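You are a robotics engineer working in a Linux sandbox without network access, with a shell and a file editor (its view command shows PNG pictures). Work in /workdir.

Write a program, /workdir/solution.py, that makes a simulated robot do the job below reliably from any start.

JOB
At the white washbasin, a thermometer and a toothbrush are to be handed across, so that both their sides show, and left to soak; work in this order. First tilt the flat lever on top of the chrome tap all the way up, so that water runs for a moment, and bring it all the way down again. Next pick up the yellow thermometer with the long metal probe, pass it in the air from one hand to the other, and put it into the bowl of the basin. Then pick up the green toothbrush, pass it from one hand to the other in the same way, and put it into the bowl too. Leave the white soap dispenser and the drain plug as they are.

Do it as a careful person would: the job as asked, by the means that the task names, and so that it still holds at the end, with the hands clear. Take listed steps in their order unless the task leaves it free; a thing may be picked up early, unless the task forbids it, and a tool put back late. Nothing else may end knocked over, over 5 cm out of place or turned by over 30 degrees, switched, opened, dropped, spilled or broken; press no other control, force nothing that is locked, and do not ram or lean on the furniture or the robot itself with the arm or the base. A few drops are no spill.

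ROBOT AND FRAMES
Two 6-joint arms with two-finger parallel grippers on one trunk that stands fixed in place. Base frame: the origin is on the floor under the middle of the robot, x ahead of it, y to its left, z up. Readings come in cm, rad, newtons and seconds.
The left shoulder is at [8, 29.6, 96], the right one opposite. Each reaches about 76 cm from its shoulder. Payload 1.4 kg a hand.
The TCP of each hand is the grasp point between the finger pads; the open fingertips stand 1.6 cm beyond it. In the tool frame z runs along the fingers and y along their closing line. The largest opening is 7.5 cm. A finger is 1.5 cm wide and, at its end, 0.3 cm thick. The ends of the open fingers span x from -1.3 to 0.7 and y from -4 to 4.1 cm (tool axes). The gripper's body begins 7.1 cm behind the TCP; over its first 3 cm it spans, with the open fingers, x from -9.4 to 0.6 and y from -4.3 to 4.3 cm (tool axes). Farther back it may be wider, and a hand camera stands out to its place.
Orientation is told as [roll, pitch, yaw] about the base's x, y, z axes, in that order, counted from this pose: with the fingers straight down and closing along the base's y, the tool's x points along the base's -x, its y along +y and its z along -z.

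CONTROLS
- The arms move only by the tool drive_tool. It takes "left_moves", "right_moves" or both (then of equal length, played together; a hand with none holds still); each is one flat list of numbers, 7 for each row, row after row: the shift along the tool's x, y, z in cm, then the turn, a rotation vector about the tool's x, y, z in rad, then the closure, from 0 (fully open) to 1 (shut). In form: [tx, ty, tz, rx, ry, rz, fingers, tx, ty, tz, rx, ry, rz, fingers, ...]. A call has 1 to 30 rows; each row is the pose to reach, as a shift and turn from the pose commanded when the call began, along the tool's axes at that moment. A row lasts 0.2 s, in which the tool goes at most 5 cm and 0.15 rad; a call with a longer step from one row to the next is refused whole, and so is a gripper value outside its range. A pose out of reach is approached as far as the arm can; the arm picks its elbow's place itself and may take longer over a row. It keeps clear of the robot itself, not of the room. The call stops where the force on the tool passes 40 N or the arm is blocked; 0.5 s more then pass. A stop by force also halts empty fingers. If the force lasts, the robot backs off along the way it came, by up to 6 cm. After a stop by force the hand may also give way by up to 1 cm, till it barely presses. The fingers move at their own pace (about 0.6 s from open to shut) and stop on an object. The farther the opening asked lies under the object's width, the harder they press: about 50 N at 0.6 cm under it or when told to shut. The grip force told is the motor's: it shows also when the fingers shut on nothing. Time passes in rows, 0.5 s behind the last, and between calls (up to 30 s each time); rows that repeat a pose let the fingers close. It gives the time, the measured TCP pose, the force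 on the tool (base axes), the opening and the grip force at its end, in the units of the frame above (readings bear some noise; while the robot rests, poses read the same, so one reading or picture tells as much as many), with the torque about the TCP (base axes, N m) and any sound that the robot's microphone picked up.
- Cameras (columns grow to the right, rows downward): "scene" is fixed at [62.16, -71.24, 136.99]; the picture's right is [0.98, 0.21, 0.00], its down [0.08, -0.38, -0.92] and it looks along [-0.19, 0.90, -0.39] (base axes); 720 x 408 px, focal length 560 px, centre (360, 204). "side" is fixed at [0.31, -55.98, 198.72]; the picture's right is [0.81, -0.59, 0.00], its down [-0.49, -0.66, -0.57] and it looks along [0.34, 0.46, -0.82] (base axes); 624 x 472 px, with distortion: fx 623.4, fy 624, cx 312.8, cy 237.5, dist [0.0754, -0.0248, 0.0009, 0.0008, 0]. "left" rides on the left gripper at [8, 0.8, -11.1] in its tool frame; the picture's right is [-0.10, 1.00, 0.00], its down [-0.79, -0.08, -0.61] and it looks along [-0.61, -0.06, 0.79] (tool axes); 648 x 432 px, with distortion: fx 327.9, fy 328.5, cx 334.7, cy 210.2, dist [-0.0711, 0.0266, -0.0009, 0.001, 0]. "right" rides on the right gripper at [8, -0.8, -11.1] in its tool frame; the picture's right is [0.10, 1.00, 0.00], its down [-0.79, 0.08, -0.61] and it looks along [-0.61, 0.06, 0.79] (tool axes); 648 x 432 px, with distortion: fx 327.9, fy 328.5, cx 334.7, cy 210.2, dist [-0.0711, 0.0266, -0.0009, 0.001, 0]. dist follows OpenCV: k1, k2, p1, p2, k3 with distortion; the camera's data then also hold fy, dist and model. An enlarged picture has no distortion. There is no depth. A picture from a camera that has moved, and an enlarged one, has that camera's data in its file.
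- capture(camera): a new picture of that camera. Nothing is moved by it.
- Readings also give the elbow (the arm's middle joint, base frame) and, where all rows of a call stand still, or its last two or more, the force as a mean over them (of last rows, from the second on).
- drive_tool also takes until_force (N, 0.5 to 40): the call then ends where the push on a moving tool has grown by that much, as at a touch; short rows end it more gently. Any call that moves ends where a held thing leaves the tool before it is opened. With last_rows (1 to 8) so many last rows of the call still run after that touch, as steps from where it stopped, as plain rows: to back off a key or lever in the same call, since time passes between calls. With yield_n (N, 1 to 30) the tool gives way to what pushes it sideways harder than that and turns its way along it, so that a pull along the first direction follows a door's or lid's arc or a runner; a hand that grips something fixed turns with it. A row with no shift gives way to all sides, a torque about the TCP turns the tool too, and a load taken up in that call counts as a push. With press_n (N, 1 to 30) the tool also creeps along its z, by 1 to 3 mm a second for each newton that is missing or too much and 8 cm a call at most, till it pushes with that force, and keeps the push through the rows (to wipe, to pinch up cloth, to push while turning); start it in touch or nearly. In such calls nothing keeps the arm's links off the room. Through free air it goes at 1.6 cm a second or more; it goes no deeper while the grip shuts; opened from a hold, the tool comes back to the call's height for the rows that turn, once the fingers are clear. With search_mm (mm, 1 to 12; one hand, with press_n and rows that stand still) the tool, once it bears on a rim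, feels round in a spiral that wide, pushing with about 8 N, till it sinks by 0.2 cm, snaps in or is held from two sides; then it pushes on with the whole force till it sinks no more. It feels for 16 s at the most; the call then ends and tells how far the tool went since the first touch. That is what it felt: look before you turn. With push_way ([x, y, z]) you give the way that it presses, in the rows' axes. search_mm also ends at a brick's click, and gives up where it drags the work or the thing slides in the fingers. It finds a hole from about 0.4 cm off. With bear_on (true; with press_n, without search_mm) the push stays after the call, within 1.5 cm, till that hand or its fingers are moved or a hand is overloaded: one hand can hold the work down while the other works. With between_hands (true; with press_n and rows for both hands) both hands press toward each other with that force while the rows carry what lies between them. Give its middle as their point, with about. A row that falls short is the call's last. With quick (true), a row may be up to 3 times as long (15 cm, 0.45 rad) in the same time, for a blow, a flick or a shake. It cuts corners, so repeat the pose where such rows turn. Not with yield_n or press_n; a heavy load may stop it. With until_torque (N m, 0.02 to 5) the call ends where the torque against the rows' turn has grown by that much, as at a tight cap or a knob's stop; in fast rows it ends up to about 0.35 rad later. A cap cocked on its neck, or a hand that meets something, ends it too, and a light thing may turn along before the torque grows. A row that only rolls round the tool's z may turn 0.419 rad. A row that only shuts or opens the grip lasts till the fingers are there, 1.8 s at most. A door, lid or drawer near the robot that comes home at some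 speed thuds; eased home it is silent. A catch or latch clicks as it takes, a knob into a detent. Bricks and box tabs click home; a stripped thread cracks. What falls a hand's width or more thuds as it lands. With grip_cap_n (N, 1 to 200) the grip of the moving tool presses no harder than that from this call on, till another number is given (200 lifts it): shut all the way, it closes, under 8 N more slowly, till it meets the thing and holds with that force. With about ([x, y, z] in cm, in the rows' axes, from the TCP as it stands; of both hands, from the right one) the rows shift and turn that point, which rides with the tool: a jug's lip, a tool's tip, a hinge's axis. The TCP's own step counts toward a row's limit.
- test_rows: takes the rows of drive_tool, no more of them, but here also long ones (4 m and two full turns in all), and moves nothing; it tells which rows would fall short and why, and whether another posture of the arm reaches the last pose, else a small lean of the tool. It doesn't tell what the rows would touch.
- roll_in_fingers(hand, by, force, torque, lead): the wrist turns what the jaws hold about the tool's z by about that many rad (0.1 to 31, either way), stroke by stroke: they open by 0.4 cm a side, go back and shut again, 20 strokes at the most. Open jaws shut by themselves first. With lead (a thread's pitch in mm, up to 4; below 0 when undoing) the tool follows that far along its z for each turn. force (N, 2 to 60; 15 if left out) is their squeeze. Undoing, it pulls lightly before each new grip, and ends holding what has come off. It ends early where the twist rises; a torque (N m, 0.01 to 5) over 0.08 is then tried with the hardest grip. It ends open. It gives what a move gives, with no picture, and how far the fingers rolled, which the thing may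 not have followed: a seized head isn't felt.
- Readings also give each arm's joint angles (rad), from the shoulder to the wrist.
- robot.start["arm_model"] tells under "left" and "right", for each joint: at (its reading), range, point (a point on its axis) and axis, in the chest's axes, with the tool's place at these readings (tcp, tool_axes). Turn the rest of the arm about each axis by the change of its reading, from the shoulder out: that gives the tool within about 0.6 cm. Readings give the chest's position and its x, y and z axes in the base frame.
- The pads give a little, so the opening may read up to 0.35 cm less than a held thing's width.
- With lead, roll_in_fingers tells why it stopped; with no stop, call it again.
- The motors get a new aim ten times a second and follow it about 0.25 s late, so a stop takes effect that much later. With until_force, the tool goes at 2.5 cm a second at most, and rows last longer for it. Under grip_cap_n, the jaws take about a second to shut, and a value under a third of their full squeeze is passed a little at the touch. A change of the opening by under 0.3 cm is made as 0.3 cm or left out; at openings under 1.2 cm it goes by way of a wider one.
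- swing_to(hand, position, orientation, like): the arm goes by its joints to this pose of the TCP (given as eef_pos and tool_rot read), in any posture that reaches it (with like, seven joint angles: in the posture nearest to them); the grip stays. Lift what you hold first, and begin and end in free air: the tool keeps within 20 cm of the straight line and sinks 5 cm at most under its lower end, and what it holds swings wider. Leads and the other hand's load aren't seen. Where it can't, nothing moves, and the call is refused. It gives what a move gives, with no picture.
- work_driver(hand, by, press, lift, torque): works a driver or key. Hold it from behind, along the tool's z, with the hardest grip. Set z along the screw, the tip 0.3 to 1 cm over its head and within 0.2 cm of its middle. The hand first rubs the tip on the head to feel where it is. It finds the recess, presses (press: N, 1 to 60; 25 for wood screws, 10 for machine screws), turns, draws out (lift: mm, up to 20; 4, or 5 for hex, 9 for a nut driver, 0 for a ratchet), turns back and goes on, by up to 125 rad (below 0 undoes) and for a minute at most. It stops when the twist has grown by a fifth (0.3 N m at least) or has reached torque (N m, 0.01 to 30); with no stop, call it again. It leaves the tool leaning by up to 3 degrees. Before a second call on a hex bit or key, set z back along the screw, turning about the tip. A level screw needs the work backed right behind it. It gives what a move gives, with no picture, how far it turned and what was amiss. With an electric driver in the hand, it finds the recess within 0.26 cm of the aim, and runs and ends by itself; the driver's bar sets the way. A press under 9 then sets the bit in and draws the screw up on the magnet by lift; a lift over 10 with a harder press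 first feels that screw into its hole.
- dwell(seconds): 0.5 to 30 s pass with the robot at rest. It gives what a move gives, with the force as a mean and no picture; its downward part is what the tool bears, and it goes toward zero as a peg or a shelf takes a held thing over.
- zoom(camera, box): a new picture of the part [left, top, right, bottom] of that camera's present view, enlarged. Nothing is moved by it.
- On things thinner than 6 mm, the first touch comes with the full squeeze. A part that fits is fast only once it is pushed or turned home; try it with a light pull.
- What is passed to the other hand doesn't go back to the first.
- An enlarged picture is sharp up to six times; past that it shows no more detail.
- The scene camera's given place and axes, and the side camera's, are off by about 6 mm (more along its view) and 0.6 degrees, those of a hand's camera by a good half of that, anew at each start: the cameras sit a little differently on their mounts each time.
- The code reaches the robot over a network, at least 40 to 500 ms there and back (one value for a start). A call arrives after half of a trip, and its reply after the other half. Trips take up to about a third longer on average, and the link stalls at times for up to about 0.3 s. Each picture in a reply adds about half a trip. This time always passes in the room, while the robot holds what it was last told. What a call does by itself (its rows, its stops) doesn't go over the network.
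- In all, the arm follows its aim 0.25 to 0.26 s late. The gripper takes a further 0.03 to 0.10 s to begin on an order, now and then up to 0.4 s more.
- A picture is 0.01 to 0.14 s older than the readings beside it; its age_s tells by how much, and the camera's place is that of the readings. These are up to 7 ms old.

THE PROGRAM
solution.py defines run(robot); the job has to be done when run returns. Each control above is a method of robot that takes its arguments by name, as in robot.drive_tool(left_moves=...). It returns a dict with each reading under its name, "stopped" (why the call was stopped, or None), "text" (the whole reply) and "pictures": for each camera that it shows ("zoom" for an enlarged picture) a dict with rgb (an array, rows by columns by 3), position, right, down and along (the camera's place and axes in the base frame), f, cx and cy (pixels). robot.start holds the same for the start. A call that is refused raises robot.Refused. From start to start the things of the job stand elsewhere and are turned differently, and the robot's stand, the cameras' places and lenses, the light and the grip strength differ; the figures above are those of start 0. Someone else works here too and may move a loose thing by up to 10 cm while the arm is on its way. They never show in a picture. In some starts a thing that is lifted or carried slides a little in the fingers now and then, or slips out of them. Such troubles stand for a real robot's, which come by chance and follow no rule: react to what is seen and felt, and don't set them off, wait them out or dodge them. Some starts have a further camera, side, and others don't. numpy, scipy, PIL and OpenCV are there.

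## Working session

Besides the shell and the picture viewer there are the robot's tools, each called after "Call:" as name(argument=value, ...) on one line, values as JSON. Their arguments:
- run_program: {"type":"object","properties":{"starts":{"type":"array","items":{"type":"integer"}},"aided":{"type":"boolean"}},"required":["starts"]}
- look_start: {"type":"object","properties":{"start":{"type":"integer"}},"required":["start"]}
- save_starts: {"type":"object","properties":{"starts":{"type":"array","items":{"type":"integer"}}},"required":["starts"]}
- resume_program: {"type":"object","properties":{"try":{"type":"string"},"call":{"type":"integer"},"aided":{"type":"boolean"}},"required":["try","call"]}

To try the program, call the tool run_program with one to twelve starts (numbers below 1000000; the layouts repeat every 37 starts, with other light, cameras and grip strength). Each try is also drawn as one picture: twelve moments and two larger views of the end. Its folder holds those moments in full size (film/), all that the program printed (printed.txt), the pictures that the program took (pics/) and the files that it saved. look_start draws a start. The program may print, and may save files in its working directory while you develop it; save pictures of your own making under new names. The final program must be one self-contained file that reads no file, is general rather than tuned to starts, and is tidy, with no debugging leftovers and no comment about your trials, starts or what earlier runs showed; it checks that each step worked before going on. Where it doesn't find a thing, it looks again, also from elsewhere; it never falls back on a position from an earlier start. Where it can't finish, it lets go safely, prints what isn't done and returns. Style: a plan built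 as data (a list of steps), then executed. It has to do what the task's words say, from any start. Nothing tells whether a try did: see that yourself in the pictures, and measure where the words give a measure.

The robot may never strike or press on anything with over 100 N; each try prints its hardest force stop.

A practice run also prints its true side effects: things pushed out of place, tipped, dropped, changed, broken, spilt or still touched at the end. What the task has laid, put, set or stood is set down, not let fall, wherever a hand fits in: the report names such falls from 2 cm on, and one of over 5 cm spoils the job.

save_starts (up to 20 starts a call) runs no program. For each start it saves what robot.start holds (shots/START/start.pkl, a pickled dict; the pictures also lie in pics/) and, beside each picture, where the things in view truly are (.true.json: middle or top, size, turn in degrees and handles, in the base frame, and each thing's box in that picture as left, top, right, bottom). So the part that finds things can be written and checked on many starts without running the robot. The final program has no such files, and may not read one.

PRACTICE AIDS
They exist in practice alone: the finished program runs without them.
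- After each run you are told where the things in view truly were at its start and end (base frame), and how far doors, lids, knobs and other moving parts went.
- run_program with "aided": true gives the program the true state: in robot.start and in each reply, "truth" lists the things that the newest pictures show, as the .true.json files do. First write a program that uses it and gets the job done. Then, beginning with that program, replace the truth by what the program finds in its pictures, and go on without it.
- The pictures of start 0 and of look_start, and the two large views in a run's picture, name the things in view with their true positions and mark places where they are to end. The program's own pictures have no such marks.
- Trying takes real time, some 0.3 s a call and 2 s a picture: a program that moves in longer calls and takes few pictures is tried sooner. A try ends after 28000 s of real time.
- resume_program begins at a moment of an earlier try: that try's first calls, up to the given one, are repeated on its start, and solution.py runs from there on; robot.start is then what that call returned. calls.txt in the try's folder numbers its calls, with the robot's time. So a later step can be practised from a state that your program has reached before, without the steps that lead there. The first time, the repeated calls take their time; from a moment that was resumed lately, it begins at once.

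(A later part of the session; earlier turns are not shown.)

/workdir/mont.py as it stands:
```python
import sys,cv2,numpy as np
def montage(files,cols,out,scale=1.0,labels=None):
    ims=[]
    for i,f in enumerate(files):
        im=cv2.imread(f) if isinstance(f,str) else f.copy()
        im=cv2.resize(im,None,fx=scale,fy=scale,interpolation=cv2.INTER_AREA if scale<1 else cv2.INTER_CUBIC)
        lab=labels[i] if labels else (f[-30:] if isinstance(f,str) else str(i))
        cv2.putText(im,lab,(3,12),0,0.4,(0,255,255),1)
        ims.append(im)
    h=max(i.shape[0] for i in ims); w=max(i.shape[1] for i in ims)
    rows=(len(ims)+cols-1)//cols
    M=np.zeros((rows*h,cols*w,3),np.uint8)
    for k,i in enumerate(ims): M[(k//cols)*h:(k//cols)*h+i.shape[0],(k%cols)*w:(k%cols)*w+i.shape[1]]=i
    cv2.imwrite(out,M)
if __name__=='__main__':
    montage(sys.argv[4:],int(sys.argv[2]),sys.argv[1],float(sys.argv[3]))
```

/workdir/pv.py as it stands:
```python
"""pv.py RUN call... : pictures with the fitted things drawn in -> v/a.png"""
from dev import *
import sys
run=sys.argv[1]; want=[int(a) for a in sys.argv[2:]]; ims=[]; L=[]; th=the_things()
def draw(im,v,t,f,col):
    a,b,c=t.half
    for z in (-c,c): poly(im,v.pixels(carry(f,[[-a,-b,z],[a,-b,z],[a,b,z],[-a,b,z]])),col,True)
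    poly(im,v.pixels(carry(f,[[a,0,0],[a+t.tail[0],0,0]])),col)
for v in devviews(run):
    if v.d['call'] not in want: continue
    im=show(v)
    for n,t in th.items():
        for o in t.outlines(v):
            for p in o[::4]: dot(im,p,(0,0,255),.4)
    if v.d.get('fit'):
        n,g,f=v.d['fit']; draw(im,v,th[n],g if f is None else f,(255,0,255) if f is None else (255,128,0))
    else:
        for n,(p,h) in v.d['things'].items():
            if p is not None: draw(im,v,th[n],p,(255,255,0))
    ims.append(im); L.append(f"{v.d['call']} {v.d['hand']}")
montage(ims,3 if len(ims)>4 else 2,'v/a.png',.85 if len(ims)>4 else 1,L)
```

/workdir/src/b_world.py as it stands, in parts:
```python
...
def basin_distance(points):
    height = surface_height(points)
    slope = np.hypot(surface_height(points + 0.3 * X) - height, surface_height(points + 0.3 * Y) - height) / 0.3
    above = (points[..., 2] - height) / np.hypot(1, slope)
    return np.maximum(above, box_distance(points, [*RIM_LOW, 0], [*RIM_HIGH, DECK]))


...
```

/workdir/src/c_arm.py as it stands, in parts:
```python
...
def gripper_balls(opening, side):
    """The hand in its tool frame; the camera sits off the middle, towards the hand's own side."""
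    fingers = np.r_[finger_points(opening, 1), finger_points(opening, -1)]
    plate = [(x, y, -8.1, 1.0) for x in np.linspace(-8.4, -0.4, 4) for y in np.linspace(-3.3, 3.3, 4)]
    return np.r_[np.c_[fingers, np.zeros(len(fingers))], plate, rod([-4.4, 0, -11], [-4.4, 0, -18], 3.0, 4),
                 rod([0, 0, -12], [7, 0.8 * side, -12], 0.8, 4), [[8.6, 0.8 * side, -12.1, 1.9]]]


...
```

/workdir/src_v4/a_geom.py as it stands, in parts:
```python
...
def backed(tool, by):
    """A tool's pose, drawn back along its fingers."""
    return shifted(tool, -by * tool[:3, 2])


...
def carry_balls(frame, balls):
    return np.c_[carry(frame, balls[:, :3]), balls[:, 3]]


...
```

```bash
cd /workdir && cat devtail.py | head -120; cat t28.py; cat t26.py; cat ev.sh
```

```text
# ======== development only
import pickle, time, traceback
np.set_printoptions(precision=2, suppress=True, linewidth=200)
LOG = []; TRUTH = {}; VIEWS = []; OUT = open('dbg.txt', 'w'); NAMES = {'thermometer': 'bath thermometer', 'toothbrush': 'toothbrush'}
def dbg(*a): print(*a, file=OUT, flush=True)
def wrap(owner, name):
    def deco(f):
        old = owner[name] if isinstance(owner, dict) else getattr(owner, name)
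        new = lambda *a, **k: f(old, *a, **k)
        new.__name__ = name
        if isinstance(owner, dict): owner[name] = new
        else: setattr(owner, name, new)
    return deco
G = globals()
@wrap(Cell, 'call')
def _(old, self, control, **arguments):
    reply = old(self, control, **arguments); G['CELL'] = self
    for t in reply.get('truth') or []: TRUTH[t['name']] = t
    self.now = reply.get('time', getattr(self, 'now', 0)); self.calls = getattr(self, 'calls', 0) + 1
    LOG.append((control, arguments, {k: v for k, v in reply.items() if k != 'pictures'}, self.bearings.state.copy(), None))
    extra = [l[:200] for l in reply['text'].split('\n') if l and not l.startswith(('left_', 'right_', 'chest', 'time:', 'truth')) and 'joints allow' not in l and 'stops so far' not in l]
    if extra and control not in ('capture', 'zoom'): dbg('   !', self.calls, reply.get('stopped'), extra)
    return reply
@wrap(Hand, 'read')
def _(old, self, reply):
    old(self, reply); self.squeeze = reply[self.name + '_grip_force']; self.force = np.array(reply[self.name + '_contact_force'])
@wrap(G, 'match_landmarks')
def _(old, view, *a):
    r = old(view, *a); view.pairs, view.merit = r[2:]; return r
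@wrap(Hand, 'look')
def _(old, self, *a, **k):
    before = self.tool(); v = old(self, *a, **k); d = untwist(inv(before) @ self.tool())
    dbg('  look', self.cell.calls, self.name, ''.join(str(LANDMARKS.index(m)) for m, _, _ in getattr(v, 'pairs', [])), round(getattr(v, 'merit', 0)), 'at', self.tool()[:3, 3], 'step', d[:3], (d[3:] / DEG).round(1))
    VIEWS.append(dict(call=self.cell.calls, hand=self.name, camera=v.camera, tool=self.tool(), width=self.width, mount=self.errors()[3], truth=dict(TRUTH), basin=self.errors()[0],
                      things={n: (t.pose, t.holder and t.holder.tool() @ t.grip) for n, t in self.cell.things.items()}))
    return v
def off(thing, frame):
    t = TRUTH.get(NAMES[thing.name])
    if not t or 'basin tap collar' not in TRUTH or 'washbasin' not in TRUTH: return ''
    B = inv(pose([*TRUTH['basin tap collar']['centre'][:2], 0], rot(TRUTH['washbasin']['yaw'] * DEG * Z)))
    mid = carry(frame, thing.tail[0] / 2 * X); a = B[:3, :3] @ rot(t['yaw'] * DEG * Z) @ X
    return f"err {mid - carry(B, t['centre'])} yaw {np.degrees(np.arctan2(np.cross(a, frame[:3, 0])[2], a @ frame[:3, 0])):.0f} tilt {t['tilt']}"
def tell(f): return f"{f[:3, 3].round(1)} x{f[:3, 0]} z{f[:3, 2]}"
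@wrap(Thing, 'spot')
def _(old, self, view):
    r = old(self, view)
    if r: dbg('    spot', self.name, self.pose[:3, 3].round(1), round(np.arctan2(self.pose[1, 0], self.pose[0, 0]) / DEG), f'v{self.tail_votes:.1f}', off(self, self.pose))
    return r
@wrap(Thing, 'fit')
def _(old, self, guess, slack, views):
    r = old(self, guess, slack, views)
    if slack is Thing.IN_HAND or slack is Thing.OFFERED:
        d = None if r is None else untwist(inv(guess) @ r[0])
        dbg('    fit', 'hand' if slack is Thing.IN_HAND else 'offer', None if r is None else f'{r[1]:.2f} {d[:3]} {(d[3:] / DEG).round()} {off(self, r[0])}')
        VIEWS[-1]['fit'] = (self.name, guess, r and r[0])
    return r
@wrap(Hand, 'travel')
def _(old, self, goal, *a, **k):
    r = old(self, goal, *a, **k)
    if not r: dbg('  travel FAILED', self.name, tell(goal), self.solve(goal) is not None)
    return r
@wrap(Hand, 'set_opening')
def _(old, self, opening, **k):
    before = self.tool(); r = old(self, opening, **k); dbg('  grip', self.cell.calls, self.name, round(opening, 1), '->', self.width, self.squeeze, 'at', self.tool()[:3, 3], 'moved', self.tool()[:3, 3] - before[:3, 3], 'F', bforce(self)); return r
@wrap(G, 'lever_angle')
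def _(old, hand, way):
    r = old(hand, way); dbg('  lever', round(r / DEG, 1), bforce(hand)); return r
for _n in ('plan_pick', 'plan_pass', 'plan_lay'):
    @wrap(G, _n)
    def _(old, cell, *a, _n=_n):
        t0 = time.process_time(); r = old(cell, *a)
        dbg('  ' + _n, f'{time.process_time() - t0:.1f}s', None if r is None else tell(r) if _n != 'plan_pick' else (tell(r[0]), r[1])); return r
for _n in ('close_in', 'take_up'):
    @wrap(G, _n)
    def _(old, hand, *a, _n=_n):
        r = old(hand, *a); dbg('  ' + _n, hand.name, r); return r
def _logged(step):
    def f(cell, *a):
        dbg('STEP', step.__name__, *a, 'call', getattr(cell, 'calls', 0), 't', getattr(cell, 'now', 0))
        try: return step(cell, *a)
        except Exception as e: dbg('  RAISED', repr(e), '' if isinstance(e, Setback) else traceback.format_exc()); raise
    return f
PLAN[:] = [s._replace(action=_logged(s.action)) for s in PLAN]; make_safe = _logged(make_safe)
def save(): pickle.dump((LOG, VIEWS), open('dev.pkl', 'wb'))
def bforce(h): return (h.force @ h.errors()[0][:3, :3]).round(1)
@wrap(G, 'run')
def _(old, robot):
    try: old(robot)
    finally: save(); dbg('END', CELL.calls, CELL.now)
"""t28.py RUN HAND CALL: clearance along the commanded rows of one call"""
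from dev import *
import sys
run=sys.argv[1]; h=sys.argv[2]; want=int(sys.argv[3]); s=int(run.split('start')[1])
LOG,V=pickle.load(open(run+'/dev.pkl','rb')); st=pickle.load(open(f'shots/{s%37}/start.pkl','rb')); cmd=toolpose(st,h)
ch=Chain(st['arm_model'][h],pose(st['chest position'],np.array(st['chest axes']).T)); first=3 if h=='left' else 18; th=the_things(); side=1 if h=='left' else -1
q=np.array(st[h+'_joint angles'])[Chain.USED]
for i,(c,arg,r,state,_) in enumerate(LOG):
    if h+'_moves' in arg:
        rows=np.reshape(arg[h+'_moves'],(-1,7))
        if i+1==want:
            v=[d for d in V if d['call']<want][-1]; Bp=Bearings.basin(state); own=state[first:first+15]
            lying=np.concatenate([th[n].balls(p) for n,(p,_) in v['things'].items() if p is not None])
            for row in rows:
                q=ch.inverse(cmd@twist(row[:6]),0,-.05); T=inv(Bp)@ch.forward(q+own[:6])@twist(own[6:12])
                g=carry_balls(T,gripper_balls(round(7.5*(1-row[6]),1),side)); l=carry_balls(inv(Bp),ch.balls(q+own[:6]))
                d=np.linalg.norm(g[:,None,:3]-lying[None,:,:3],axis=-1)-g[:,None,3]-lying[None,:,3]; k=np.unravel_index(d.argmin(),d.shape)[0]
                print(T[:3,3],'z',T[:3,2],'hand',Cell.room(g,lying),'links',Cell.room(l,lying),gripper_balls(round(7.5*(1-row[6]),1),side)[k])
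        cmd=cmd@twist(rows[-1,:6]); q=np.array(r[h+'_joint angles'])[Chain.USED]
        if r['stopped']: cmd=toolpose(r,h)
from dev import *
import sys
run=sys.argv[1]; h=sys.argv[2]; a,b=int(sys.argv[3]),int(sys.argv[4]); s=int(run.split('start')[1])
LOG,V=pickle.load(open(run+'/dev.pkl','rb')); st=pickle.load(open(f'shots/{s%37}/start.pkl','rb')); cmd=toolpose(st,h)
ch=Chain(st['arm_model'][h],pose(st['chest position'],np.array(st['chest axes']).T)); first=3 if h=='left' else 18
for i,(c,arg,r,state,_) in enumerate(LOG):
    if h+'_moves' in arg:
        cmd=cmd@twist(np.array(arg[h+'_moves'][-7:-1])); m=toolpose(r,h); q=np.array(r[h+'_joint angles'])[Chain.USED]
        Bp=Bearings.basin(state); B=Bp[:3,:3]; own=state[first:first+15]; T=inv(Bp)@ch.forward(q+own[:6])@twist(own[6:12]); w=r[h+'_grip_width']
        tips=carry(T,[[0,-w/2,1.6],[0,w/2,1.6]])
        if a<=i+1<=b: print(i+1,r['time'],len(arg[h+'_moves'])//7,'T',T[:3,3],'tips',tips[0],tips[1],'w',w,'cmd-m',(cmd[:3,3]-m[:3,3])@B,'F',(np.array(r[h+'_contact_force'])@B).round(1),r['stopped'] or '')
        if r['stopped']: cmd=m
#!/bin/sh
for d in runs/$1_*; do r=$(grep -E "!|FAIL|RAISE|False|None" $d/dbg.txt | cut -c1-150); [ -n "$r$(cat $d/printed.txt)" ] && echo "== $d" && echo "$r" && head -3 $d/printed.txt; done; date
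```

```bash
cd /workdir && python3 t26.py runs/020_start230 right 28 42; for c in 37 38 39; do echo call $c; python3 t28.py runs/020_start230 right $c; done; python3 pv.py runs/020_start230 31 36 43 48; ls v | head
```

```text
28 56.1 4 T [-32.82   0.   105.9 ] tips [-31.81  -3.74 104.65] [-31.85   3.75 104.64] w 7.49 cmd-m [-0.64 -0.49  0.38] F [ 4.5 -3.7  2.8] 
30 67.4 16 T [-22.19   6.6   82.26] tips [-23.08   4.25  80.84] [-19.88   7.82  81.04] w 4.8 cmd-m [-0.43 -0.24 -0.65] F [-0.6  0.7  2.2] 
32 73.6 14 T [-33.04  -0.02 105.91] tips [-32.06  -2.42 104.64] [-32.06   2.38 104.66] w 4.8 cmd-m [-0.4  -0.21  0.72] F [-0.1 -0.  -2.8] 
33 75.2 4 T [-33.04  -0.02 105.91] tips [-32.06  -3.76 104.63] [-32.06   3.73 104.67] w 7.49 cmd-m [-0.4  -0.21  0.7 ] F [ 0.3  0.9 -2.7] 
35 87.4 16 T [-22.24   6.38  82.35] tips [-23.08   4.06  80.85] [-19.92   7.66  81.2 ] w 4.8 cmd-m [-0.44 -0.16 -0.67] F [ 0.2 -0.7  1.6] 
37 89.7 3 T [-21.71   5.78  82.21] tips [-22.44   3.25  81.02] [-19.5    7.04  80.87] w 4.8 cmd-m [-0.4  -0.87 -2.69] F [ 2.8 -0.3 18.5] 
38 90.9 3 T [-21.66   5.83  82.09] tips [-22.35   3.3   80.87] [-19.43   7.11  80.77] w 4.8 cmd-m [-0.72 -1.76 -4.62] F [-0.6  2.4 29.8] 
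39 92.1 3 T [-22.62   6.65  81.94] tips [-23.33   4.16  80.65] [-20.47   8.02  80.58] w 4.8 cmd-m [-0.04 -3.19 -6.28] F [-0.5  0.9  6.7] stopped in row 3 (right hand): the force on the tool passed its limit at 41 N (the readings are from after the stop); the commanded pose is now the measured one
40 95.6 14 T [-33.33   0.34 105.25] tips [-32.36  -2.12 104.1 ] [-32.27   2.67 103.93] w 4.8 cmd-m [ 0.14 -0.24  1.27] F [ 1.2  1.1 -1.8] 
41 97.2 4 T [-33.32   0.28 105.43] tips [-32.36  -3.52 104.33] [-32.23   3.96 104.08] w 7.49 cmd-m [ 0.1  -0.2   1.06] F [ 0.9 -0.1 -1.1] 
42 105.8 13 T [-21.61   5.35  82.47] tips [-22.27   2.68  81.6 ] [-19.77   6.68  80.69] w 4.8 cmd-m [-0.8   1.03 -0.24] F [-2.9 -0.1  1.1] 
call 37
[-22.59   5.18  80.68] z [ 0.44 -0.38 -0.81] hand [ 3.94 -1.8   2.69] links [ 5.99 12.71 18.87] [0.65 2.4  1.6  0.  ]
[-22.16   4.92  79.52] z [ 0.45 -0.42 -0.78] hand [ 3.13 -2.17  1.47] links [ 6.1  11.06 17.68] [-0.65  2.4   1.6   0.  ]
[-22.16   4.92  79.52] z [ 0.45 -0.42 -0.78] hand [ 3.13 -2.17  1.47] links [ 6.1  11.06 17.68] [-0.65  2.4   1.6   0.  ]
call 38
[-22.37   4.33  78.51] z [ 0.45 -0.44 -0.78] hand [ 2.94 -2.61  0.43] links [ 6.02  9.92 16.63] [0.65 2.4  1.6  0.  ]
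[-22.45   4.05  77.49] z [ 0.46 -0.45 -0.77] hand [ 2.73 -3.01  0.1 ] links [ 6.11  8.77 15.62] [-0.65  2.4   1.6   0.  ]
[-22.45   4.05  77.49] z [ 0.46 -0.45 -0.77] hand [ 2.73 -3.01  0.1 ] links [ 6.11  8.77 15.62] [-0.65  2.4   1.6   0.  ]
call 39
[-22.61   3.78  76.55] z [ 0.45 -0.46 -0.76] hand [ 2.75 -3.41  0.05] links [ 6.2   7.73 14.69] [-1.8  2.9  0.4  0. ]
[-22.77   3.5   75.62] z [ 0.45 -0.48 -0.76] hand [ 2.62 -3.81  0.06] links [ 6.3   6.68 13.75] [-1.8  2.4  0.4  0. ]
[-22.77   3.5   75.62] z [ 0.45 -0.48 -0.76] hand [ 2.62 -3.81  0.06] links [ 6.3   6.68 13.75] [-1.8  2.4  0.4  0. ]
a.png
b.png
fit1.png
fit12.png
fit18.png
fit23.png
fit30.png
fit5.png
```

```bash
cd /workdir && cat dev.py | head -40; cat > t56.py <<'EOF'
from dev import *
run='runs/020_start230'
LOG,V=pickle.load(open(run+'/dev.pkl','rb'))
for v in V:
    if v['call'] in (31,36,43,48):
        T=v['tool']; b=gripper_balls(4.8,-1)
        for by in (0,-1,-2,-3,-4,-5,-6):
            w=carry_balls(backed(T,by),b); g=basin_distance(w[:,:3])-w[:,3]; k=g.argmin()
            print(v['call'],by,g[k].round(2),b[k],w[k,:3], 'z',T[:3,2],'x',T[:3,0])
EOF
python3 t56.py
```

```text
import glob,pickle,os,json,time
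import numpy as np
np.set_printoptions(precision=2,suppress=True,linewidth=200)
for _f in sorted(glob.glob('/workdir/src/[a-y]_*.py')): exec(compile(open(_f).read(),_f,'exec'))
import lib
from lib import gam
from mont import montage
def picdict(png):
    p=json.load(open(png[:-4]+'.json')); p['rgb']=cv2.imread(png)[:,:,::-1].copy(); return p
def toolpose(r,h): return pose(r[h+'_eef_pos'],lib.rpy2R(r[h+'_tool_rot']))
def truebasin(s):
    F=lib.tapframe(s); return pose(F.o,F.R)
def show(view,g=.75): return gam(view.rgb[:,:,::-1].copy(),g)
def poly(im,P,col=(0,255,0),closed=False): cv2.polylines(im,[np.round(np.clip(P,-4000,4000)*8).astype(np.int32)],closed,col,1,cv2.LINE_AA,3)
def dot(im,p,col=(0,0,255),r=2): cv2.circle(im,tuple(int(x) for x in np.round(np.clip(p,-4000,4000)*8)),int(r*8),col,1,cv2.LINE_AA,3)
def devviews(run):
    LOG,V=pickle.load(open(run+'/dev.pkl','rb')); out=[]; fs=sorted(f for f in glob.glob(run+'/pics/*.png') if not os.path.basename(f).startswith('000'))
    caps=[i+1 for i,l in enumerate(LOG) if l[0] in('capture','zoom')]
    for d in V:
        f=fs[caps.index(d['call'])]; v=View(picdict(f)); v.camera=d['camera']; v.hide_hulls(gripper_hulls(d['width']),d['mount'],7); v.hide_hulls([PLUG_CAP],v.camera,6); v.d=d; v.png=f; out.append(v)
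    return out
31 0 -0.26 [  8.6  -0.8 -12.1   1.9] [-33.23  15.15  87.34] z [ 0.44 -0.35 -0.82] x [-0.6   0.57 -0.57]
31 -1 -0.62 [  8.6  -0.8 -12.1   1.9] [-32.79  14.8   86.51] z [ 0.44 -0.35 -0.82] x [-0.6   0.57 -0.57]
31 -2 -0.03 [  8.6  -0.8 -12.1   1.9] [-32.35  14.45  85.69] z [ 0.44 -0.35 -0.82] x [-0.6   0.57 -0.57]
31 -3 0.03 [  8.6  -0.8 -12.1   1.9] [-31.9   14.09  84.86] z [ 0.44 -0.35 -0.82] x [-0.6   0.57 -0.57]
31 -4 0.09 [  8.6  -0.8 -12.1   1.9] [-31.46  13.74  84.04] z [ 0.44 -0.35 -0.82] x [-0.6   0.57 -0.57]
31 -5 0.15 [  8.6  -0.8 -12.1   1.9] [-31.01  13.39  83.22] z [ 0.44 -0.35 -0.82] x [-0.6   0.57 -0.57]
31 -6 0.03 [ 0.65 -2.7   1.6   0.  ] [-21.     2.27  75.53] z [ 0.44 -0.35 -0.82] x [-0.6   0.57 -0.57]
36 0 0.15 [  8.6  -0.8 -12.1   1.9] [-33.65  14.    87.75] z [ 0.44 -0.33 -0.83] x [-0.61  0.57 -0.55]
36 -1 -0.68 [  8.6  -0.8 -12.1   1.9] [-33.21  13.67  86.92] z [ 0.44 -0.33 -0.83] x [-0.61  0.57 -0.55]
36 -2 -0.1 [  8.6  -0.8 -12.1   1.9] [-32.77  13.34  86.09] z [ 0.44 -0.33 -0.83] x [-0.61  0.57 -0.55]
36 -3 -0.04 [  8.6  -0.8 -12.1   1.9] [-32.32  13.01  85.25] z [ 0.44 -0.33 -0.83] x [-0.61  0.57 -0.55]
36 -4 0.01 [  8.6  -0.8 -12.1   1.9] [-31.88  12.68  84.42] z [ 0.44 -0.33 -0.83] x [-0.61  0.57 -0.55]
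36 -5 0.06 [  8.6  -0.8 -12.1   1.9] [-31.44  12.34  83.59] z [ 0.44 -0.33 -0.83] x [-0.61  0.57 -0.55]
36 -6 0.13 [ 0.65 -2.7   1.6   0.  ] [-21.35   1.5   75.62] z [ 0.44 -0.33 -0.83] x [-0.61  0.57 -0.55]
43 0 0.35 [  8.6  -0.8 -12.1   1.9] [-33.12  12.6   87.95] z [ 0.37 -0.42 -0.83] x [-0.77  0.36 -0.52]
43 -1 0.49 [  8.6  -0.8 -12.1   1.9] [-32.75  12.18  87.12] z [ 0.37 -0.42 -0.83] x [-0.77  0.36 -0.52]
43 -2 0.48 [  8.6  -0.8 -12.1   1.9] [-32.38  11.77  86.29] z [ 0.37 -0.42 -0.83] x [-0.77  0.36 -0.52]
43 -3 0.47 [  8.6  -0.8 -12.1   1.9] [-32.02  11.35  85.46] z [ 0.37 -0.42 -0.83] x [-0.77  0.36 -0.52]
43 -4 0.46 [  8.6  -0.8 -12.1   1.9] [-31.65  10.93  84.63] z [ 0.37 -0.42 -0.83] x [-0.77  0.36 -0.52]
43 -5 0.31 [0.65 2.7  1.6  0.  ] [-18.28   4.89  75.89] z [ 0.37 -0.42 -0.83] x [-0.77  0.36 -0.52]
43 -6 -0.51 [0.65 2.7  1.6  0.  ] [-17.91   4.47  75.06] z [ 0.37 -0.42 -0.83] x [-0.77  0.36 -0.52]
48 0 -0.24 [  8.6  -0.8 -12.1   1.9] [-33.06  12.8   87.2 ] z [ 0.51 -0.3  -0.81] x [-0.56  0.6  -0.57]
48 -1 0.33 [  8.6  -0.8 -12.1   1.9] [-32.55  12.5   86.4 ] z [ 0.51 -0.3  -0.81] x [-0.56  0.6  -0.57]
48 -2 0.45 [  8.6  -0.8 -12.1   1.9] [-32.04  12.2   85.59] z [ 0.51 -0.3  -0.81] x [-0.56  0.6  -0.57]
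48 -3 0.58 [  8.6  -0.8 -12.1   1.9] [-31.52  11.91  84.78] z [ 0.51 -0.3  -0.81] x [-0.56  0.6  -0.57]
48 -4 1.56 [  8.6  -0.8 -12.1   1.9] [-31.01  11.61  83.98] z [ 0.51 -0.3  -0.81] x [-0.56  0.6  -0.57]
48 -5 0.96 [ 0.65 -2.7   1.6   0.  ] [-20.29   1.1   76.41] z [ 0.51 -0.3  -0.81] x [-0.56  0.6  -0.57]
48 -6 0.17 [ 0.65 -2.7   1.6   0.  ] [-19.77   0.8   75.61] z [ 0.51 -0.3  -0.81] x [-0.56  0.6  -0.57]
```

View /workdir/v/a.png

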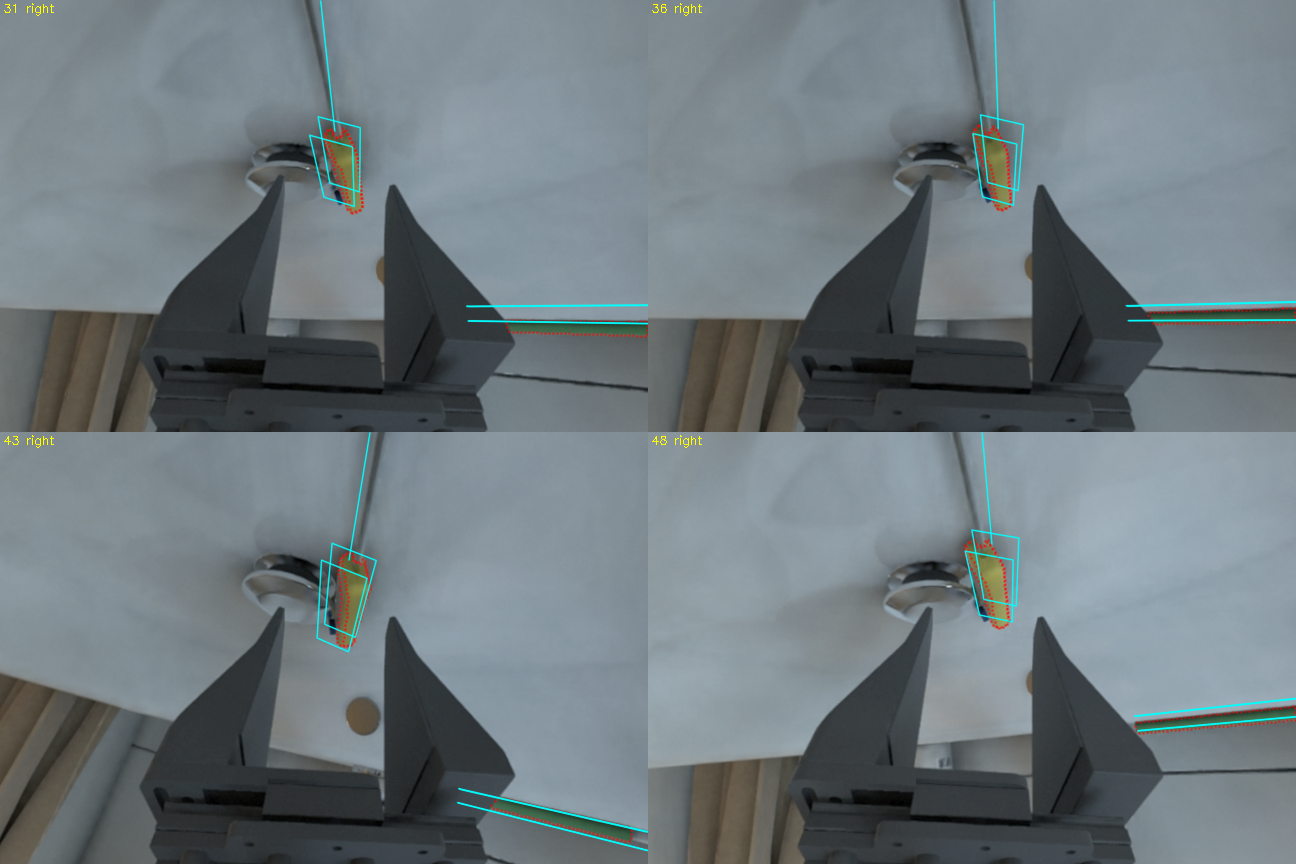

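```bash
cd /workdir && cat src/h_tap.py && grep -n "settle" src/*.py && cat ed.py && cat build.sh && cat x6.py
```

```text
# ---------------------------------------------------------------- looking round

def leaning(place, pitch, turn=0.0, roll=0.0):
    """A tool pose. Unturned, the camera is on the near side and the fingers are pitched from down to the wall."""
    pitched = axes_from([np.sin(pitch * DEG), 0, -np.cos(pitch * DEG)], -X)
    return pose(place, rot(-roll * DEG * Y) @ rot(turn * DEG * Z) @ pitched)


LOOKOUTS = {  # a hand waits at its first one
    "right": [leaning([-33, 0, 106], 38), leaning([-30, 7, 102], 15, -10),
              leaning([-30, -3, 98], 20, 15), leaning([-38, 6, 106], 40, -20)],
    "left": [leaning([-9, 35, 96], 18, -90, 5), leaning([-5, 22, 96.5], 30, -90, 13),
             leaning([-19, 24, 97], 22, -90), leaning([-30, 24, 98], 20, -90)]}


def survey(hand, view=None):
    """Look, and note where the things lie, leaving out their images in the chrome. Gives those that were seen."""
    view = view or hand.look()
    view.hide_hulls([TAP_MIRROR], view.camera, 3)
    lying = [thing for thing in hand.cell.things.values() if thing.holder is None]
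    return [thing for thing in lying if hand.bearings.found and thing.spot(view)]


def stand_by(hand):
    """Take an empty hand out of the way."""
    goal = LOOKOUTS[hand.name][0]
    if apart(hand.tool(), goal)[0] < 3:
        return True
    return hand.travel(goal, FULL_OPENING) or hand.travel(shifted(goal, [-4, 0, -2]), FULL_OPENING)


def find_basin(cell):
    hand = cell.right
    hand.slide(shifted(hand.tool(), 8 * Z), step=3)
    for lookout in [LOOKOUTS["right"][i] for i in (0, 3, 1, 0)]:
        if hand.travel(lookout):
            survey(hand)
        if cell.bearings.found:
            return
    raise Setback("the basin wasn't found")


def look_for(cell, thing):
    """Look from one place after another till the thing is seen."""
    for lookouts in zip(LOOKOUTS["right"], LOOKOUTS["left"]):
        for hand, lookout in zip((cell.right, cell.left), lookouts):
            stand_by(cell.other(hand))
            if hand.travel(lookout, FULL_OPENING) and thing in survey(hand):
                return
    raise Setback(f"the {thing.name} wasn't found")


# ---------------------------------------------------------------- the tap

FORK_OPENING = 2.4
FORK_AXES = axes_from([np.cos(15 * DEG), 0, -np.sin(15 * DEG)], -Y)


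def fork_pose(angle, way=0):
    """Where the fingers, one over the lever's end and one under it, push it up (1) or down (-1) to this angle."""
    return pose(LEVER_PIVOT + rot(angle * Y) @ (LEVER_TIP - LEVER_PIVOT + 0.7 * X + 0.7 * way * Z), FORK_AXES)


def lever_angle(hand, way):
    """The lever's angle, as the finger that pushes it tells."""
    tool = hand.tool()
    side = -way * np.sign(tool[2, 1]) * hand.width / 2
    pad = carry(tool, np.outer(np.linspace(-4, FINGER_TIP, 29), Z) + side * Y) - LEVER_PIVOT
    radii = np.hypot(pad[:, 0], pad[:, 2])
    angles = np.arctan2(pad[:, 2], -pad[:, 0]) - np.arcsin((LEVER_TIP[2] - LEVER_PIVOT[2] - 0.3 * way) / radii)
    on_lever = radii <= max(np.linalg.norm(LEVER_TIP - LEVER_PIVOT), radii.min())
    return way * (way * angles[on_lever]).max()


def fork_lever(cell):
    """Put the right hand's fingers round the lever's end."""
    hand, goal = cell.right, fork_pose(cell.lever)
    for _ in range(3):
        if hand.travel(backed(goal, 7), FORK_OPENING):
            hand.look()
            hand.settle(backed(goal, 3.5))
            if hand.slide(goal) and apart(hand.tool(), goal)[0] < 0.9:
                return
            hand.slide(backed(goal, 7), push=NO_PUSH)
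    raise Setback("the fingers didn't get round the lever")


def swing_lever(cell, direction):
    """Push the lever up or down, harder each time, till it stands at its stop and gives no more.

    Each stroke ends with a light touch, by which the lever's angle is read.
    """
    hand, way = cell.right, {"up": 1, "down": -1}[direction]
    end, angle = LEVER_TRAVEL if way > 0 else 0.0, np.inf
    for stroke, force in enumerate((7, 8.5, 10, 11, 12, 13)):
        ran = hand.slide(fork_pose(end, way), step=0.6, push=np.outer([force, 1.2], way * rot(end * Y) @ Z), rest=2)
        before, angle = angle, lever_angle(hand, way)
        if way * (angle - end) > 10 * DEG:
            raise Setback("the fingers came off the lever")
        cell.lever = np.clip(angle, 0, LEVER_TRAVEL)
        if ran and abs(cell.lever - end) < (3 + stroke) * DEG and abs(angle - before) < 1.5 * DEG:
            cell.lever = end
            return
    raise Setback(f"the lever didn't go all the way {direction}")


def let_run(cell, seconds):
    cell.call("dwell", seconds=seconds)


def leave_lever(cell):
    if not cell.right.slide(backed(fork_pose(cell.lever, -1), 8), push=NO_PUSH):
        raise Setback("the hand didn't come clear of the lever")
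src/e_locate.py:106:    def settle(six, pairs):
src/e_locate.py:128:                        beam.append(settle(six, pairs + [(mark, seen, noise)]))
src/f_hand.py:209:    def settle(self, goal, within=0.2, tries=3, **options):
src/h_tap.py:83:            hand.settle(backed(goal, 3.5))
src/i_pick.py:98:        if distance is not None and not hand.settle(backed(thing.pose @ grip, distance), within=0.15):
src/j_pass.py:58:        if not (taker.settle(goal, within=0.25, step=1.0) if views else taker.travel(goal, FULL_OPENING - 1.5)):
src/j_pass.py:144:    hand.settle(shifted(tool, 2 * Z), within=0.3)
def sub(f,a,b,n=1):
    f='/workdir/src/'+f if '/' not in f and not f.startswith('dev') else f
    s=open(f).read(); assert s.count(a)>=1,(f,a); open(f,'w').write(s.replace(a,b,n))
#!/bin/sh
# build.sh [extra files]: the program, with development tails if given
cd /workdir; cat src/[a-y]_*.py "$@" > solution.py; python3 -m py_compile solution.py


# ======== development only: thermometer only, let fall once on the way to the pass, to practise the recovery
PLAN[:] = [s for s in PLAN if 'tap' not in s.part and 'toothbrush' not in s.part]
_chance = {}
@wrap(Hand, 'drive')
def _(old, self, path, opening=None, push=None, rest=1):
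    path = list(path)
    if not _chance:
        g = np.random.default_rng(int(self.cell.robot.start['pictures']['left']['rgb'].astype(int).sum()))
        _chance.update(x=g.uniform(-17, -6), done=False)
    if self.load is not None and not _chance['done'] and self.load.taker is None and len(path) > 11:
        _chance['done'] = True
        n = next((i for i, q in enumerate(path) if self.tool(q)[0, 3] < _chance['x']), len(path) - 1)
        old(self, path[:n + 1], opening, push, 0); dbg('DROP at', self.tool()[:3, 3], self.cell.calls)
        old(self, [self.q], self.width + 0.5, None, 1); old(self, [self.q], 0, None, 3)
    return old(self, path, opening, push, rest)
```

```bash
cd /workdir && cat src/d_view.py src/e_locate.py | head -300; cat dry.py
```

```text
# ---------------------------------------------------------------- pictures

class View:
    """A hand camera's picture without its distortion. Its `camera` is the pose that points are given against."""

    def __init__(self, picture):
        self.focal = np.array([picture["f"], picture.get("fy", picture["f"])])
        self.centre = np.array([picture["cx"], picture["cy"]])
        matrix = np.r_[np.c_[np.diag(self.focal), self.centre], [Z]]
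        distortion = np.array(picture.get("dist", np.zeros(5)))
        self.rgb = cv2.undistort(np.ascontiguousarray(picture["rgb"], np.uint8), matrix, distortion)
        self.light = np.log(self.rgb.mean(2, dtype=np.float32) + 8)
        self.camera = pose(picture["position"], axes_from(picture["along"], picture["right"]))
        self.hidden, self.patches = np.zeros(self.light.shape, bool), {}

    def tints(self):
        """Hue, saturation and value, with the picture's pale parts taken as white."""
        colours = blur(self.rgb.astype(np.float32), 1.0)
        plain = colours[~self.hidden]
        plain = plain[np.ptp(plain, axis=1) < 0.2 * plain.max(1)]
        colours /= np.median(plain, axis=0) if len(plain) > 1000 else colours.mean() + 1
        return cv2.split(cv2.cvtColor(colours, cv2.COLOR_RGB2HSV))

    def edges(self):
        """For each pixel, how plainly it lies on an edge, times the cosine and sine of twice that edge's angle."""
        sharp = blur(self.light, 1.0) - blur(self.light, 4.0)
        slope = (cv2.Sobel(sharp, cv2.CV_32F, 1, 0) + 1j * cv2.Sobel(sharp, cv2.CV_32F, 0, 1)) / 8
        floor = max(0.006, 2 * np.median(np.abs(slope[~self.hidden])))
        return np.where(self.hidden, 0, slope ** 2 / (np.abs(slope) ** 2 + floor ** 2))

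    def pixels(self, points, camera=None):
        local = carry(inv(self.camera if camera is None else camera), points)
        return self.centre + self.focal * local[..., :2] / np.maximum(local[..., 2:], 0.5)

    def rays(self, pixels):
        """Unit vectors in the camera's own axes."""
        flat = (np.asarray(pixels, float) - self.centre) / self.focal
        rays = np.concatenate([flat, np.ones_like(flat[..., :1])], -1)
        return rays / np.linalg.norm(rays, axis=-1, keepdims=True)

    def on_level(self, pixels, height):
        rays = self.rays(pixels) @ self.camera[:3, :3].T
        return self.camera[:3, 3] + rays * (height - self.camera[2, 3]) / np.minimum(rays[..., 2:], -0.02)

    def shows(self, pixels, border=3):
        size = np.array(self.light.shape[::-1])
        inside = ((pixels >= border) & (pixels < size - border)).all(-1)
        return inside & (sample(self.hidden, pixels, 0) == 0)

    def hide_hulls(self, hulls, camera, margin):
        mask = np.zeros(self.light.shape, np.uint8)
        for points in hulls:
            pixels = np.clip(self.pixels(points, camera), -4000, 4000).round().astype(np.int32)
            cv2.fillConvexPoly(mask, cv2.convexHull(pixels), 1)
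        self.hidden |= cv2.dilate(mask, cv2.getStructuringElement(cv2.MORPH_ELLIPSE, (2 * margin + 1,) * 2)) > 0


def sample(image, pixels, order=1):
    pixels = np.asarray(pixels, float)
    return ndimage.map_coordinates(image, [pixels[..., 1], pixels[..., 0]], order=order, mode="nearest")


def blur(image, sigma):
    return cv2.GaussianBlur(image, (0, 0), sigma)


def dark_lines(view):
    """Thin, straight, dark lines on a plain ground: the pixels along each, in their order."""
    smooth = blur(view.light, 1.6)
    xx, yy, xy = (cv2.Sobel(smooth, cv2.CV_32F, *order) / 4 for order in ((2, 0), (0, 2), (1, 1)))
    curve = (xx + yy) / 2 + np.hypot((xx - yy) / 2, xy)
    rows, columns = np.nonzero((curve > 0.006) & ~view.hidden)
    points = np.c_[columns, rows].astype(float)
    angle = np.arctan2(2 * xy[rows, columns], (xx - yy)[rows, columns]) / 2
    normals = np.c_[np.cos(angle), np.sin(angle)]
    before, middle, after = (sample(curve, points + k * normals) for k in (-1, 0, 1))
    sides = np.array([sample(smooth, points + k * normals) for k in (-9, -6, 6, 9)])
    depth = sides.min(0) - smooth[rows, columns]
    keep = (middle >= before) & (middle > after) & (depth > 0.04) & (np.ptp(sides, axis=0) < np.maximum(0.16, depth))
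    points += normals * ((before - after) / (2 * (before - 2 * middle + after) - 1e-9))[:, None]
    points, normals, lines = points[keep], normals[keep], []

    def members(point, normal, width):
        """Indices of the points that lie in unbroken runs along a line."""
        on = np.flatnonzero((np.abs((points - point) @ normal) < width) & (np.abs(normals @ normal) > 0.95))
        along = points[on] @ [normal[1], -normal[0]]
        runs = np.r_[0, np.cumsum(np.diff(np.sort(along)) > 6)][:len(on)]
        return on[np.argsort(along)][np.bincount(runs)[runs] >= 9]

    while len(points) > 25 and len(lines) < 14:
        on = max((members(points[i], normals[i], 2.0) for i in range(0, len(points), 1 + len(points) // 100)), key=len)
        if len(on) < 15:
            break
        used = on
        for width in (4.0, 3.0, 2.0, 1.5):
            if len(on) >= 15:
                *way, x, y = cv2.fitLine(points[on].astype(np.float32), cv2.DIST_HUBER, 0, 0.01, 0.01).ravel()
                on = members([x, y], np.array([-way[1], way[0]]), width)
        if len(on) >= 25:
            lines.append([x, y] + np.outer((points[on] - [x, y]) @ way, way))
        points, normals = (np.delete(each, np.r_[used, on], axis=0) for each in (points, normals))
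    return lines


def match_outline(field, pixels, ways):
    """For each shift of an outline (pixels from its middle, and its direction at each), how well edges follow it."""
    half = int(np.abs(pixels).max()) + 2
    kernel = np.zeros((2 * half + 1,) * 2, complex)
    turn = (ways[:, 1] - 1j * ways[:, 0]) ** 2
    low = np.floor(pixels).astype(int)
    for corner in itertools.product((0, 1), repeat=2):
        weight = np.prod(1 - np.abs(pixels - low - corner), axis=1)
        np.add.at(kernel, tuple((low + corner + half).T[::-1]), weight * turn)
    kernel /= np.abs(turn).sum()
    return sum(cv2.filter2D(np.float32(part(field)), -1, np.float32(part(kernel)), borderType=cv2.BORDER_CONSTANT)
               for part in (np.real, np.imag))


def peaks(score, count, least):
    """The highest peaks of a map: (pixel, height) for each."""
    rows, columns = np.nonzero(((score == cv2.dilate(score, np.ones((9, 9)))) & (score > least))[1:-1, 1:-1])
    found = []
    for row, column in sorted(zip(rows + 1, columns + 1), key=lambda at: -score[at])[:count]:
        lines = score[row, column - 1:column + 2], score[row - 1:row + 2, column]
        offset = [(a - c) / (2 * (a - 2 * b + c) - 1e-9) for a, b, c in lines]
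        found.append((np.add([column, row], offset), score[row, column]))
    return found


def fingertips(view, expected, inner):
    """The pixels of both fingertips, sought near where they are expected; None unless both stand clear."""
    smooth, tips = blur(view.light, 0.8), []
    for tip, within in zip(expected, inner):
        left, top = np.round(tip).astype(int) - 26
        patch = smooth[max(top, 0):top + 70, max(left, 0):left + 53]
        if patch.shape != (70, 53):
            return None
        dark, pale = np.median(sample(smooth, within)), np.median(patch[:8])
        labels = ndimage.label(patch < np.log((np.exp(dark) + np.exp(pale)) / 2))[0]
        rows, columns = np.nonzero(labels == np.bincount(labels[-1], minlength=2)[1:].argmax() + 1)
        if pale - dark < 0.35 or len(rows) < 100 or rows.min() < 4:
            return None
        apex = rows < rows.min() + 4
        if np.ptp(columns[apex]) > 14 or (rows < rows.min() + 20).sum() > 400:
            return None
        tips.append([left + columns[apex].mean(), top + rows.min()])
    return np.array(tips)


# ---------------------------------------------------------------- a camera's pose from the basin's landmarks

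class Rings:
    """A round landmark: circles (radius, height) on one axis. The first hides those below it."""

    def __init__(self, place, axis, circles, least, sureness):
        self.frame, self.circles, self.least, self.sureness = pose(place, axes_from(axis, Y)), circles, least, sureness
        self.place = self.frame[:3, 3]

    def outline(self, view, camera):
        eye, angles = carry(inv(self.frame), camera[:3, 3]), np.linspace(0, 2 * np.pi, 73)
        pixels, ways = [], []
        for radius, height in self.circles:
            ring = np.c_[radius * np.cos(angles), radius * np.sin(angles), np.full(73, height)]
            crossing = ring + (eye - ring) * -height / (eye[2] - height)
            shown = (height >= 0) | (np.linalg.norm(crossing[1:], axis=1) > self.circles[0][0])
            curve = view.pixels(carry(self.frame, ring), camera)
            steps = np.diff(curve, axis=0)
            pixels.append((curve[1:] - steps / 2)[shown])
            ways.append((steps / (np.linalg.norm(steps, axis=1, keepdims=True) + 1e-9) ** 0.5)[shown])
        return np.concatenate(pixels) - view.pixels(self.place, camera), np.concatenate(ways)

    def find(self, view, camera, scales):
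        """Where this landmark may be in the picture."""
        local = carry(inv(camera), self.place)
        if local[2] < max(8, 0.5 * np.linalg.norm(local)):
            return []
        pixels, ways = self.outline(view, camera)
        scores = [match_outline(view.edges, scale * pixels, ways) for scale in scales]
        return peaks(np.max(scores, axis=0), 4, self.least)

    def merit(self, view, camera, seen):
        return 4 + 25 * (seen[1] - self.least)

    def miss(self, view, camera, seen):
        return view.pixels(self.place, camera) - seen[0]

    def noise(self, view, camera, seen):
        return np.full(2, np.hypot(0.7, view.focal[0] * self.sureness / np.linalg.norm(self.place - camera[:3, 3])))


class Seam:
    """A straight dark line on the wall."""

    def __init__(self, start, end, sureness):
        self.ends, self.sureness = np.array([start, end], float), sureness

    def find(self, view, camera, scales):
        """An upright joint doesn't show at a grazing angle."""
        towards = unit((self.ends[0] - camera[:3, 3]) * [1, 1, 0])
        return [] if self.ends[0, 1] == self.ends[1, 1] and towards[0] < 0.38 else view.lines

    def merit(self, view, camera, seen):
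        """Pixels of the line that lie along this seam speak for it, those beyond its ends against it."""
        start, end = carry(inv(camera), self.ends)
        rays = view.rays(seen)
        across = np.cross(rays, unit(np.cross(start, end)))
        shares = across @ start / (across @ (start - end))
        within = (np.abs(shares - 0.5) < 0.53) & (np.sum(rays * (start + np.outer(shares, end - start)), axis=1) > 0)
        return 3.5 * np.log(max(within.sum(), 1) / 12) - 0.08 * np.sum(~within)

    def miss(self, view, camera, seen):
        return view.focal[0] * view.rays(seen[[0, -1]]) @ unit(np.cross(*carry(inv(camera), self.ends)))

    def noise(self, view, camera, seen):
        way = unit(self.ends[1] - self.ends[0])
        distance = np.linalg.norm(np.cross(self.ends[0] - camera[:3, 3], way))
        slant = np.linalg.norm(np.cross(view.rays(seen[[0, -1]]) @ camera[:3, :3].T, way), axis=1)
        return np.hypot(0.8, view.focal[0] * self.sureness * slant / distance)


LANDMARKS = [
    Rings(PLUG, Z, [(PLUG_RADIUS, 0), (1.9, 0.7), (2.9, -1.95)], 0.36, 0.1),
    Rings([-6.28, -0.04, 82.27], [-0.8, 0, 0.6], [(1.5, 0)], 0.62, 0.08),
    Seam([WALL, -90, 91.11], [WALL, 90, 91.11], 0.05),
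    Seam([WALL - 0.3, -29, 86.29], [WALL - 0.3, 29, 86.29], 0.18),
    Seam([WALL, -30.83, 60], [WALL, -30.83, 123], 0.08),
    Seam([WALL, 28.91, 60], [WALL, 28.91, 123], 0.06),
    Seam([WALL, -90, 120.48], [WALL, 90, 120.48], 0.15),
    Seam([WALL, -31, 124.95], [WALL, 31, 124.95], 0.35),
]


def slopes(function, count, step=1e-4):
    """A function's value at zero and its derivatives there."""
    value = function(np.zeros(count))
    return value, np.transpose([(function(step * e) - value) / step for e in np.eye(count)])


def pair_misses(view, camera, pairs):
    return np.concatenate([mark.miss(view, camera, seen) / noise for mark, seen, noise in pairs])


def pair_up(view, guess, spread, sightings):
    """The likeliest pairing of landmarks and sightings, for a guess of the camera's pose and its covariance.

    Gives the camera's twist from the guess, that twist's covariance, the pairs and how much speaks for them.
    """
    stiffness = np.linalg.inv(spread)

    def misses(six, pairs):
        return pair_misses(view, guess @ twist(six), pairs)

    def settle(six, pairs):
        for _ in range(5):
            miss, slope = slopes(lambda nudge: misses(six + nudge, pairs), 6)
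            information = stiffness + slope.T @ slope
            step = np.linalg.solve(information, slope.T @ miss + stiffness @ six)
            six = six - step
            if step @ information @ step < 1:
                break
        covariance = np.linalg.inv(information)
        cost = np.sum(misses(six, pairs) ** 2) + six @ stiffness @ six + np.linalg.slogdet(information @ spread)[1]
        merit = sum(mark.merit(view, guess @ twist(six), seen) + 3 - np.log(noise).sum() for mark, seen, noise in pairs)
        return six, covariance, pairs, merit - cost / 2

    beam = [(np.zeros(6), spread, [], 0.0)]
    for mark, options in zip(LANDMARKS, sightings):
        for six, covariance, pairs, _ in list(beam):
            camera, nudged = guess @ twist(six), [guess @ twist(six + 1e-4 * e) for e in np.eye(6)]
            for seen in options:
                miss, noise = mark.miss(view, camera, seen), mark.noise(view, camera, seen)
                if np.abs(miss).max() < 260 and not any(seen is other for _, other, _ in pairs):
                    slope = np.transpose([mark.miss(view, near, seen) - miss for near in nudged]) / 1e-4
                    if miss @ np.linalg.solve(slope @ covariance @ slope.T + np.diag(noise ** 2), miss) < 20:
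                        beam.append(settle(six, pairs + [(mark, seen, noise)]))
        beam = sorted(beam, key=lambda entry: -entry[3])[:6]
    return beam[0]


def match_landmarks(view, guess, spread):
    view.lines, camera = dark_lines(view), guess
    for scales in ((0.8, 0.89, 1, 1.12, 1.25), (0.96, 1, 1.04)):
        best = pair_up(view, guess, spread, [mark.find(view, camera, scales) for mark in LANDMARKS])
        camera = guess @ twist(best[0])
    return best
exec(open("/workdir/dev.py").read())
import sys
class Fake:
    class Refused(Exception): pass
    def __init__(s,n): s.start=pickle.load(open(f'shots/{n}/start.pkl','rb'))
def drive(self,path,opening=None,push=None,rest=1):
    self.q=self.aim=list(path)[-1]; self.cell.rows+=len(list(path))
    if opening is not None: self.opening=opening; self.width=opening if opening>getattr(self.cell,'w',0)-0.6 else self.cell.w
    return True
Hand.drive=drive
def survey(hand,view=None): return list(hand.cell.things.values())
def check_grip(hand,at_basin=True): return True
Hand.look=lambda self,at_basin=True:None
Thing.fit=lambda self,g,s,v:(g,1)
Cell.call=lambda *a,**k:None
def setup(s):
    c=Cell(Fake(s)); B=truebasin(s); c.bearings.state[:]=0; c.bearings.state[:3]=B[0,3],B[1,3],np.arctan2(B[1,0],B[0,0]); c.bearings.found=True; c.rows=0; T=lib.truth(s); B=inv(B)
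    for n,t in c.things.items():
        tt=T['bath thermometer' if n[1]=='h' else 'toothbrush']; a=B[:3,:3]@rot(tt['yaw']*DEG*Z)@X; t.pose=t.resting(carry(B,tt['centre'])-a*t.tail[0]/2,a)
    return c
def desc(g): return f'off {g[0,3]:4.1f} sg {np.sign(g[0,0]):+.0f} lean {np.arcsin(abs(g[0,2]))/DEG:.0f} roll {np.arcsin(g[2,1])/DEG:3.0f} turn {np.arcsin(g[0,1])/DEG:.0f}'
OUT=[]
def spy(n,f):
    old=globals()[n]
    def g(*a):
        t0=time.time(); r=old(*a); OUT.append(f'{n[5:]} {time.time()-t0:.1f}s '+('None' if r is None else f(r,*a))); return r
    globals()[n]=g
spy('plan_pick',lambda r,c,t,h:f'{h.name[0]} {t.pose[:2,3].round(1)} {desc(r[0])} w{r[1]}')
spy('plan_pass',lambda r,c,t:f'{r[:3,3].round()}')
spy('plan_lay',lambda r,c,h,t:f'{carry(r,h.load.tail[0]/2*X).round(1)} {np.arctan2(r[1,0],r[0,0])/DEG:.0f} t{t} f{lowered(h,r,t)[1]:.1f}')
_t=Hand.travel
def travel(self,goal,*a,**k):
    r=_t(self,goal,*a,**k)
    if not r: OUT.append(f'FAIL {self.name} {goal[:3,3].round()} ik={self.solve(goal) is not None}')
    return r
Hand.travel=travel
def job(c,names=None):
    for n in names or c.things:
        c.w=2*c.things[n].half[1]
        try: pick_up(c,n); pass_across(c,n); lay_in_bowl(c,n)
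        except Setback as e: OUT.append('STUCK '+str(e))
        print('   ',' | '.join(OUT)); OUT.clear()
if __name__=='__main__':
  for s in map(int,sys.argv[1:]):
    c=setup(s); print(s); find_basin(c); look_over(c); job(c,os.environ.get('N','').split()); stand_back(c)
```

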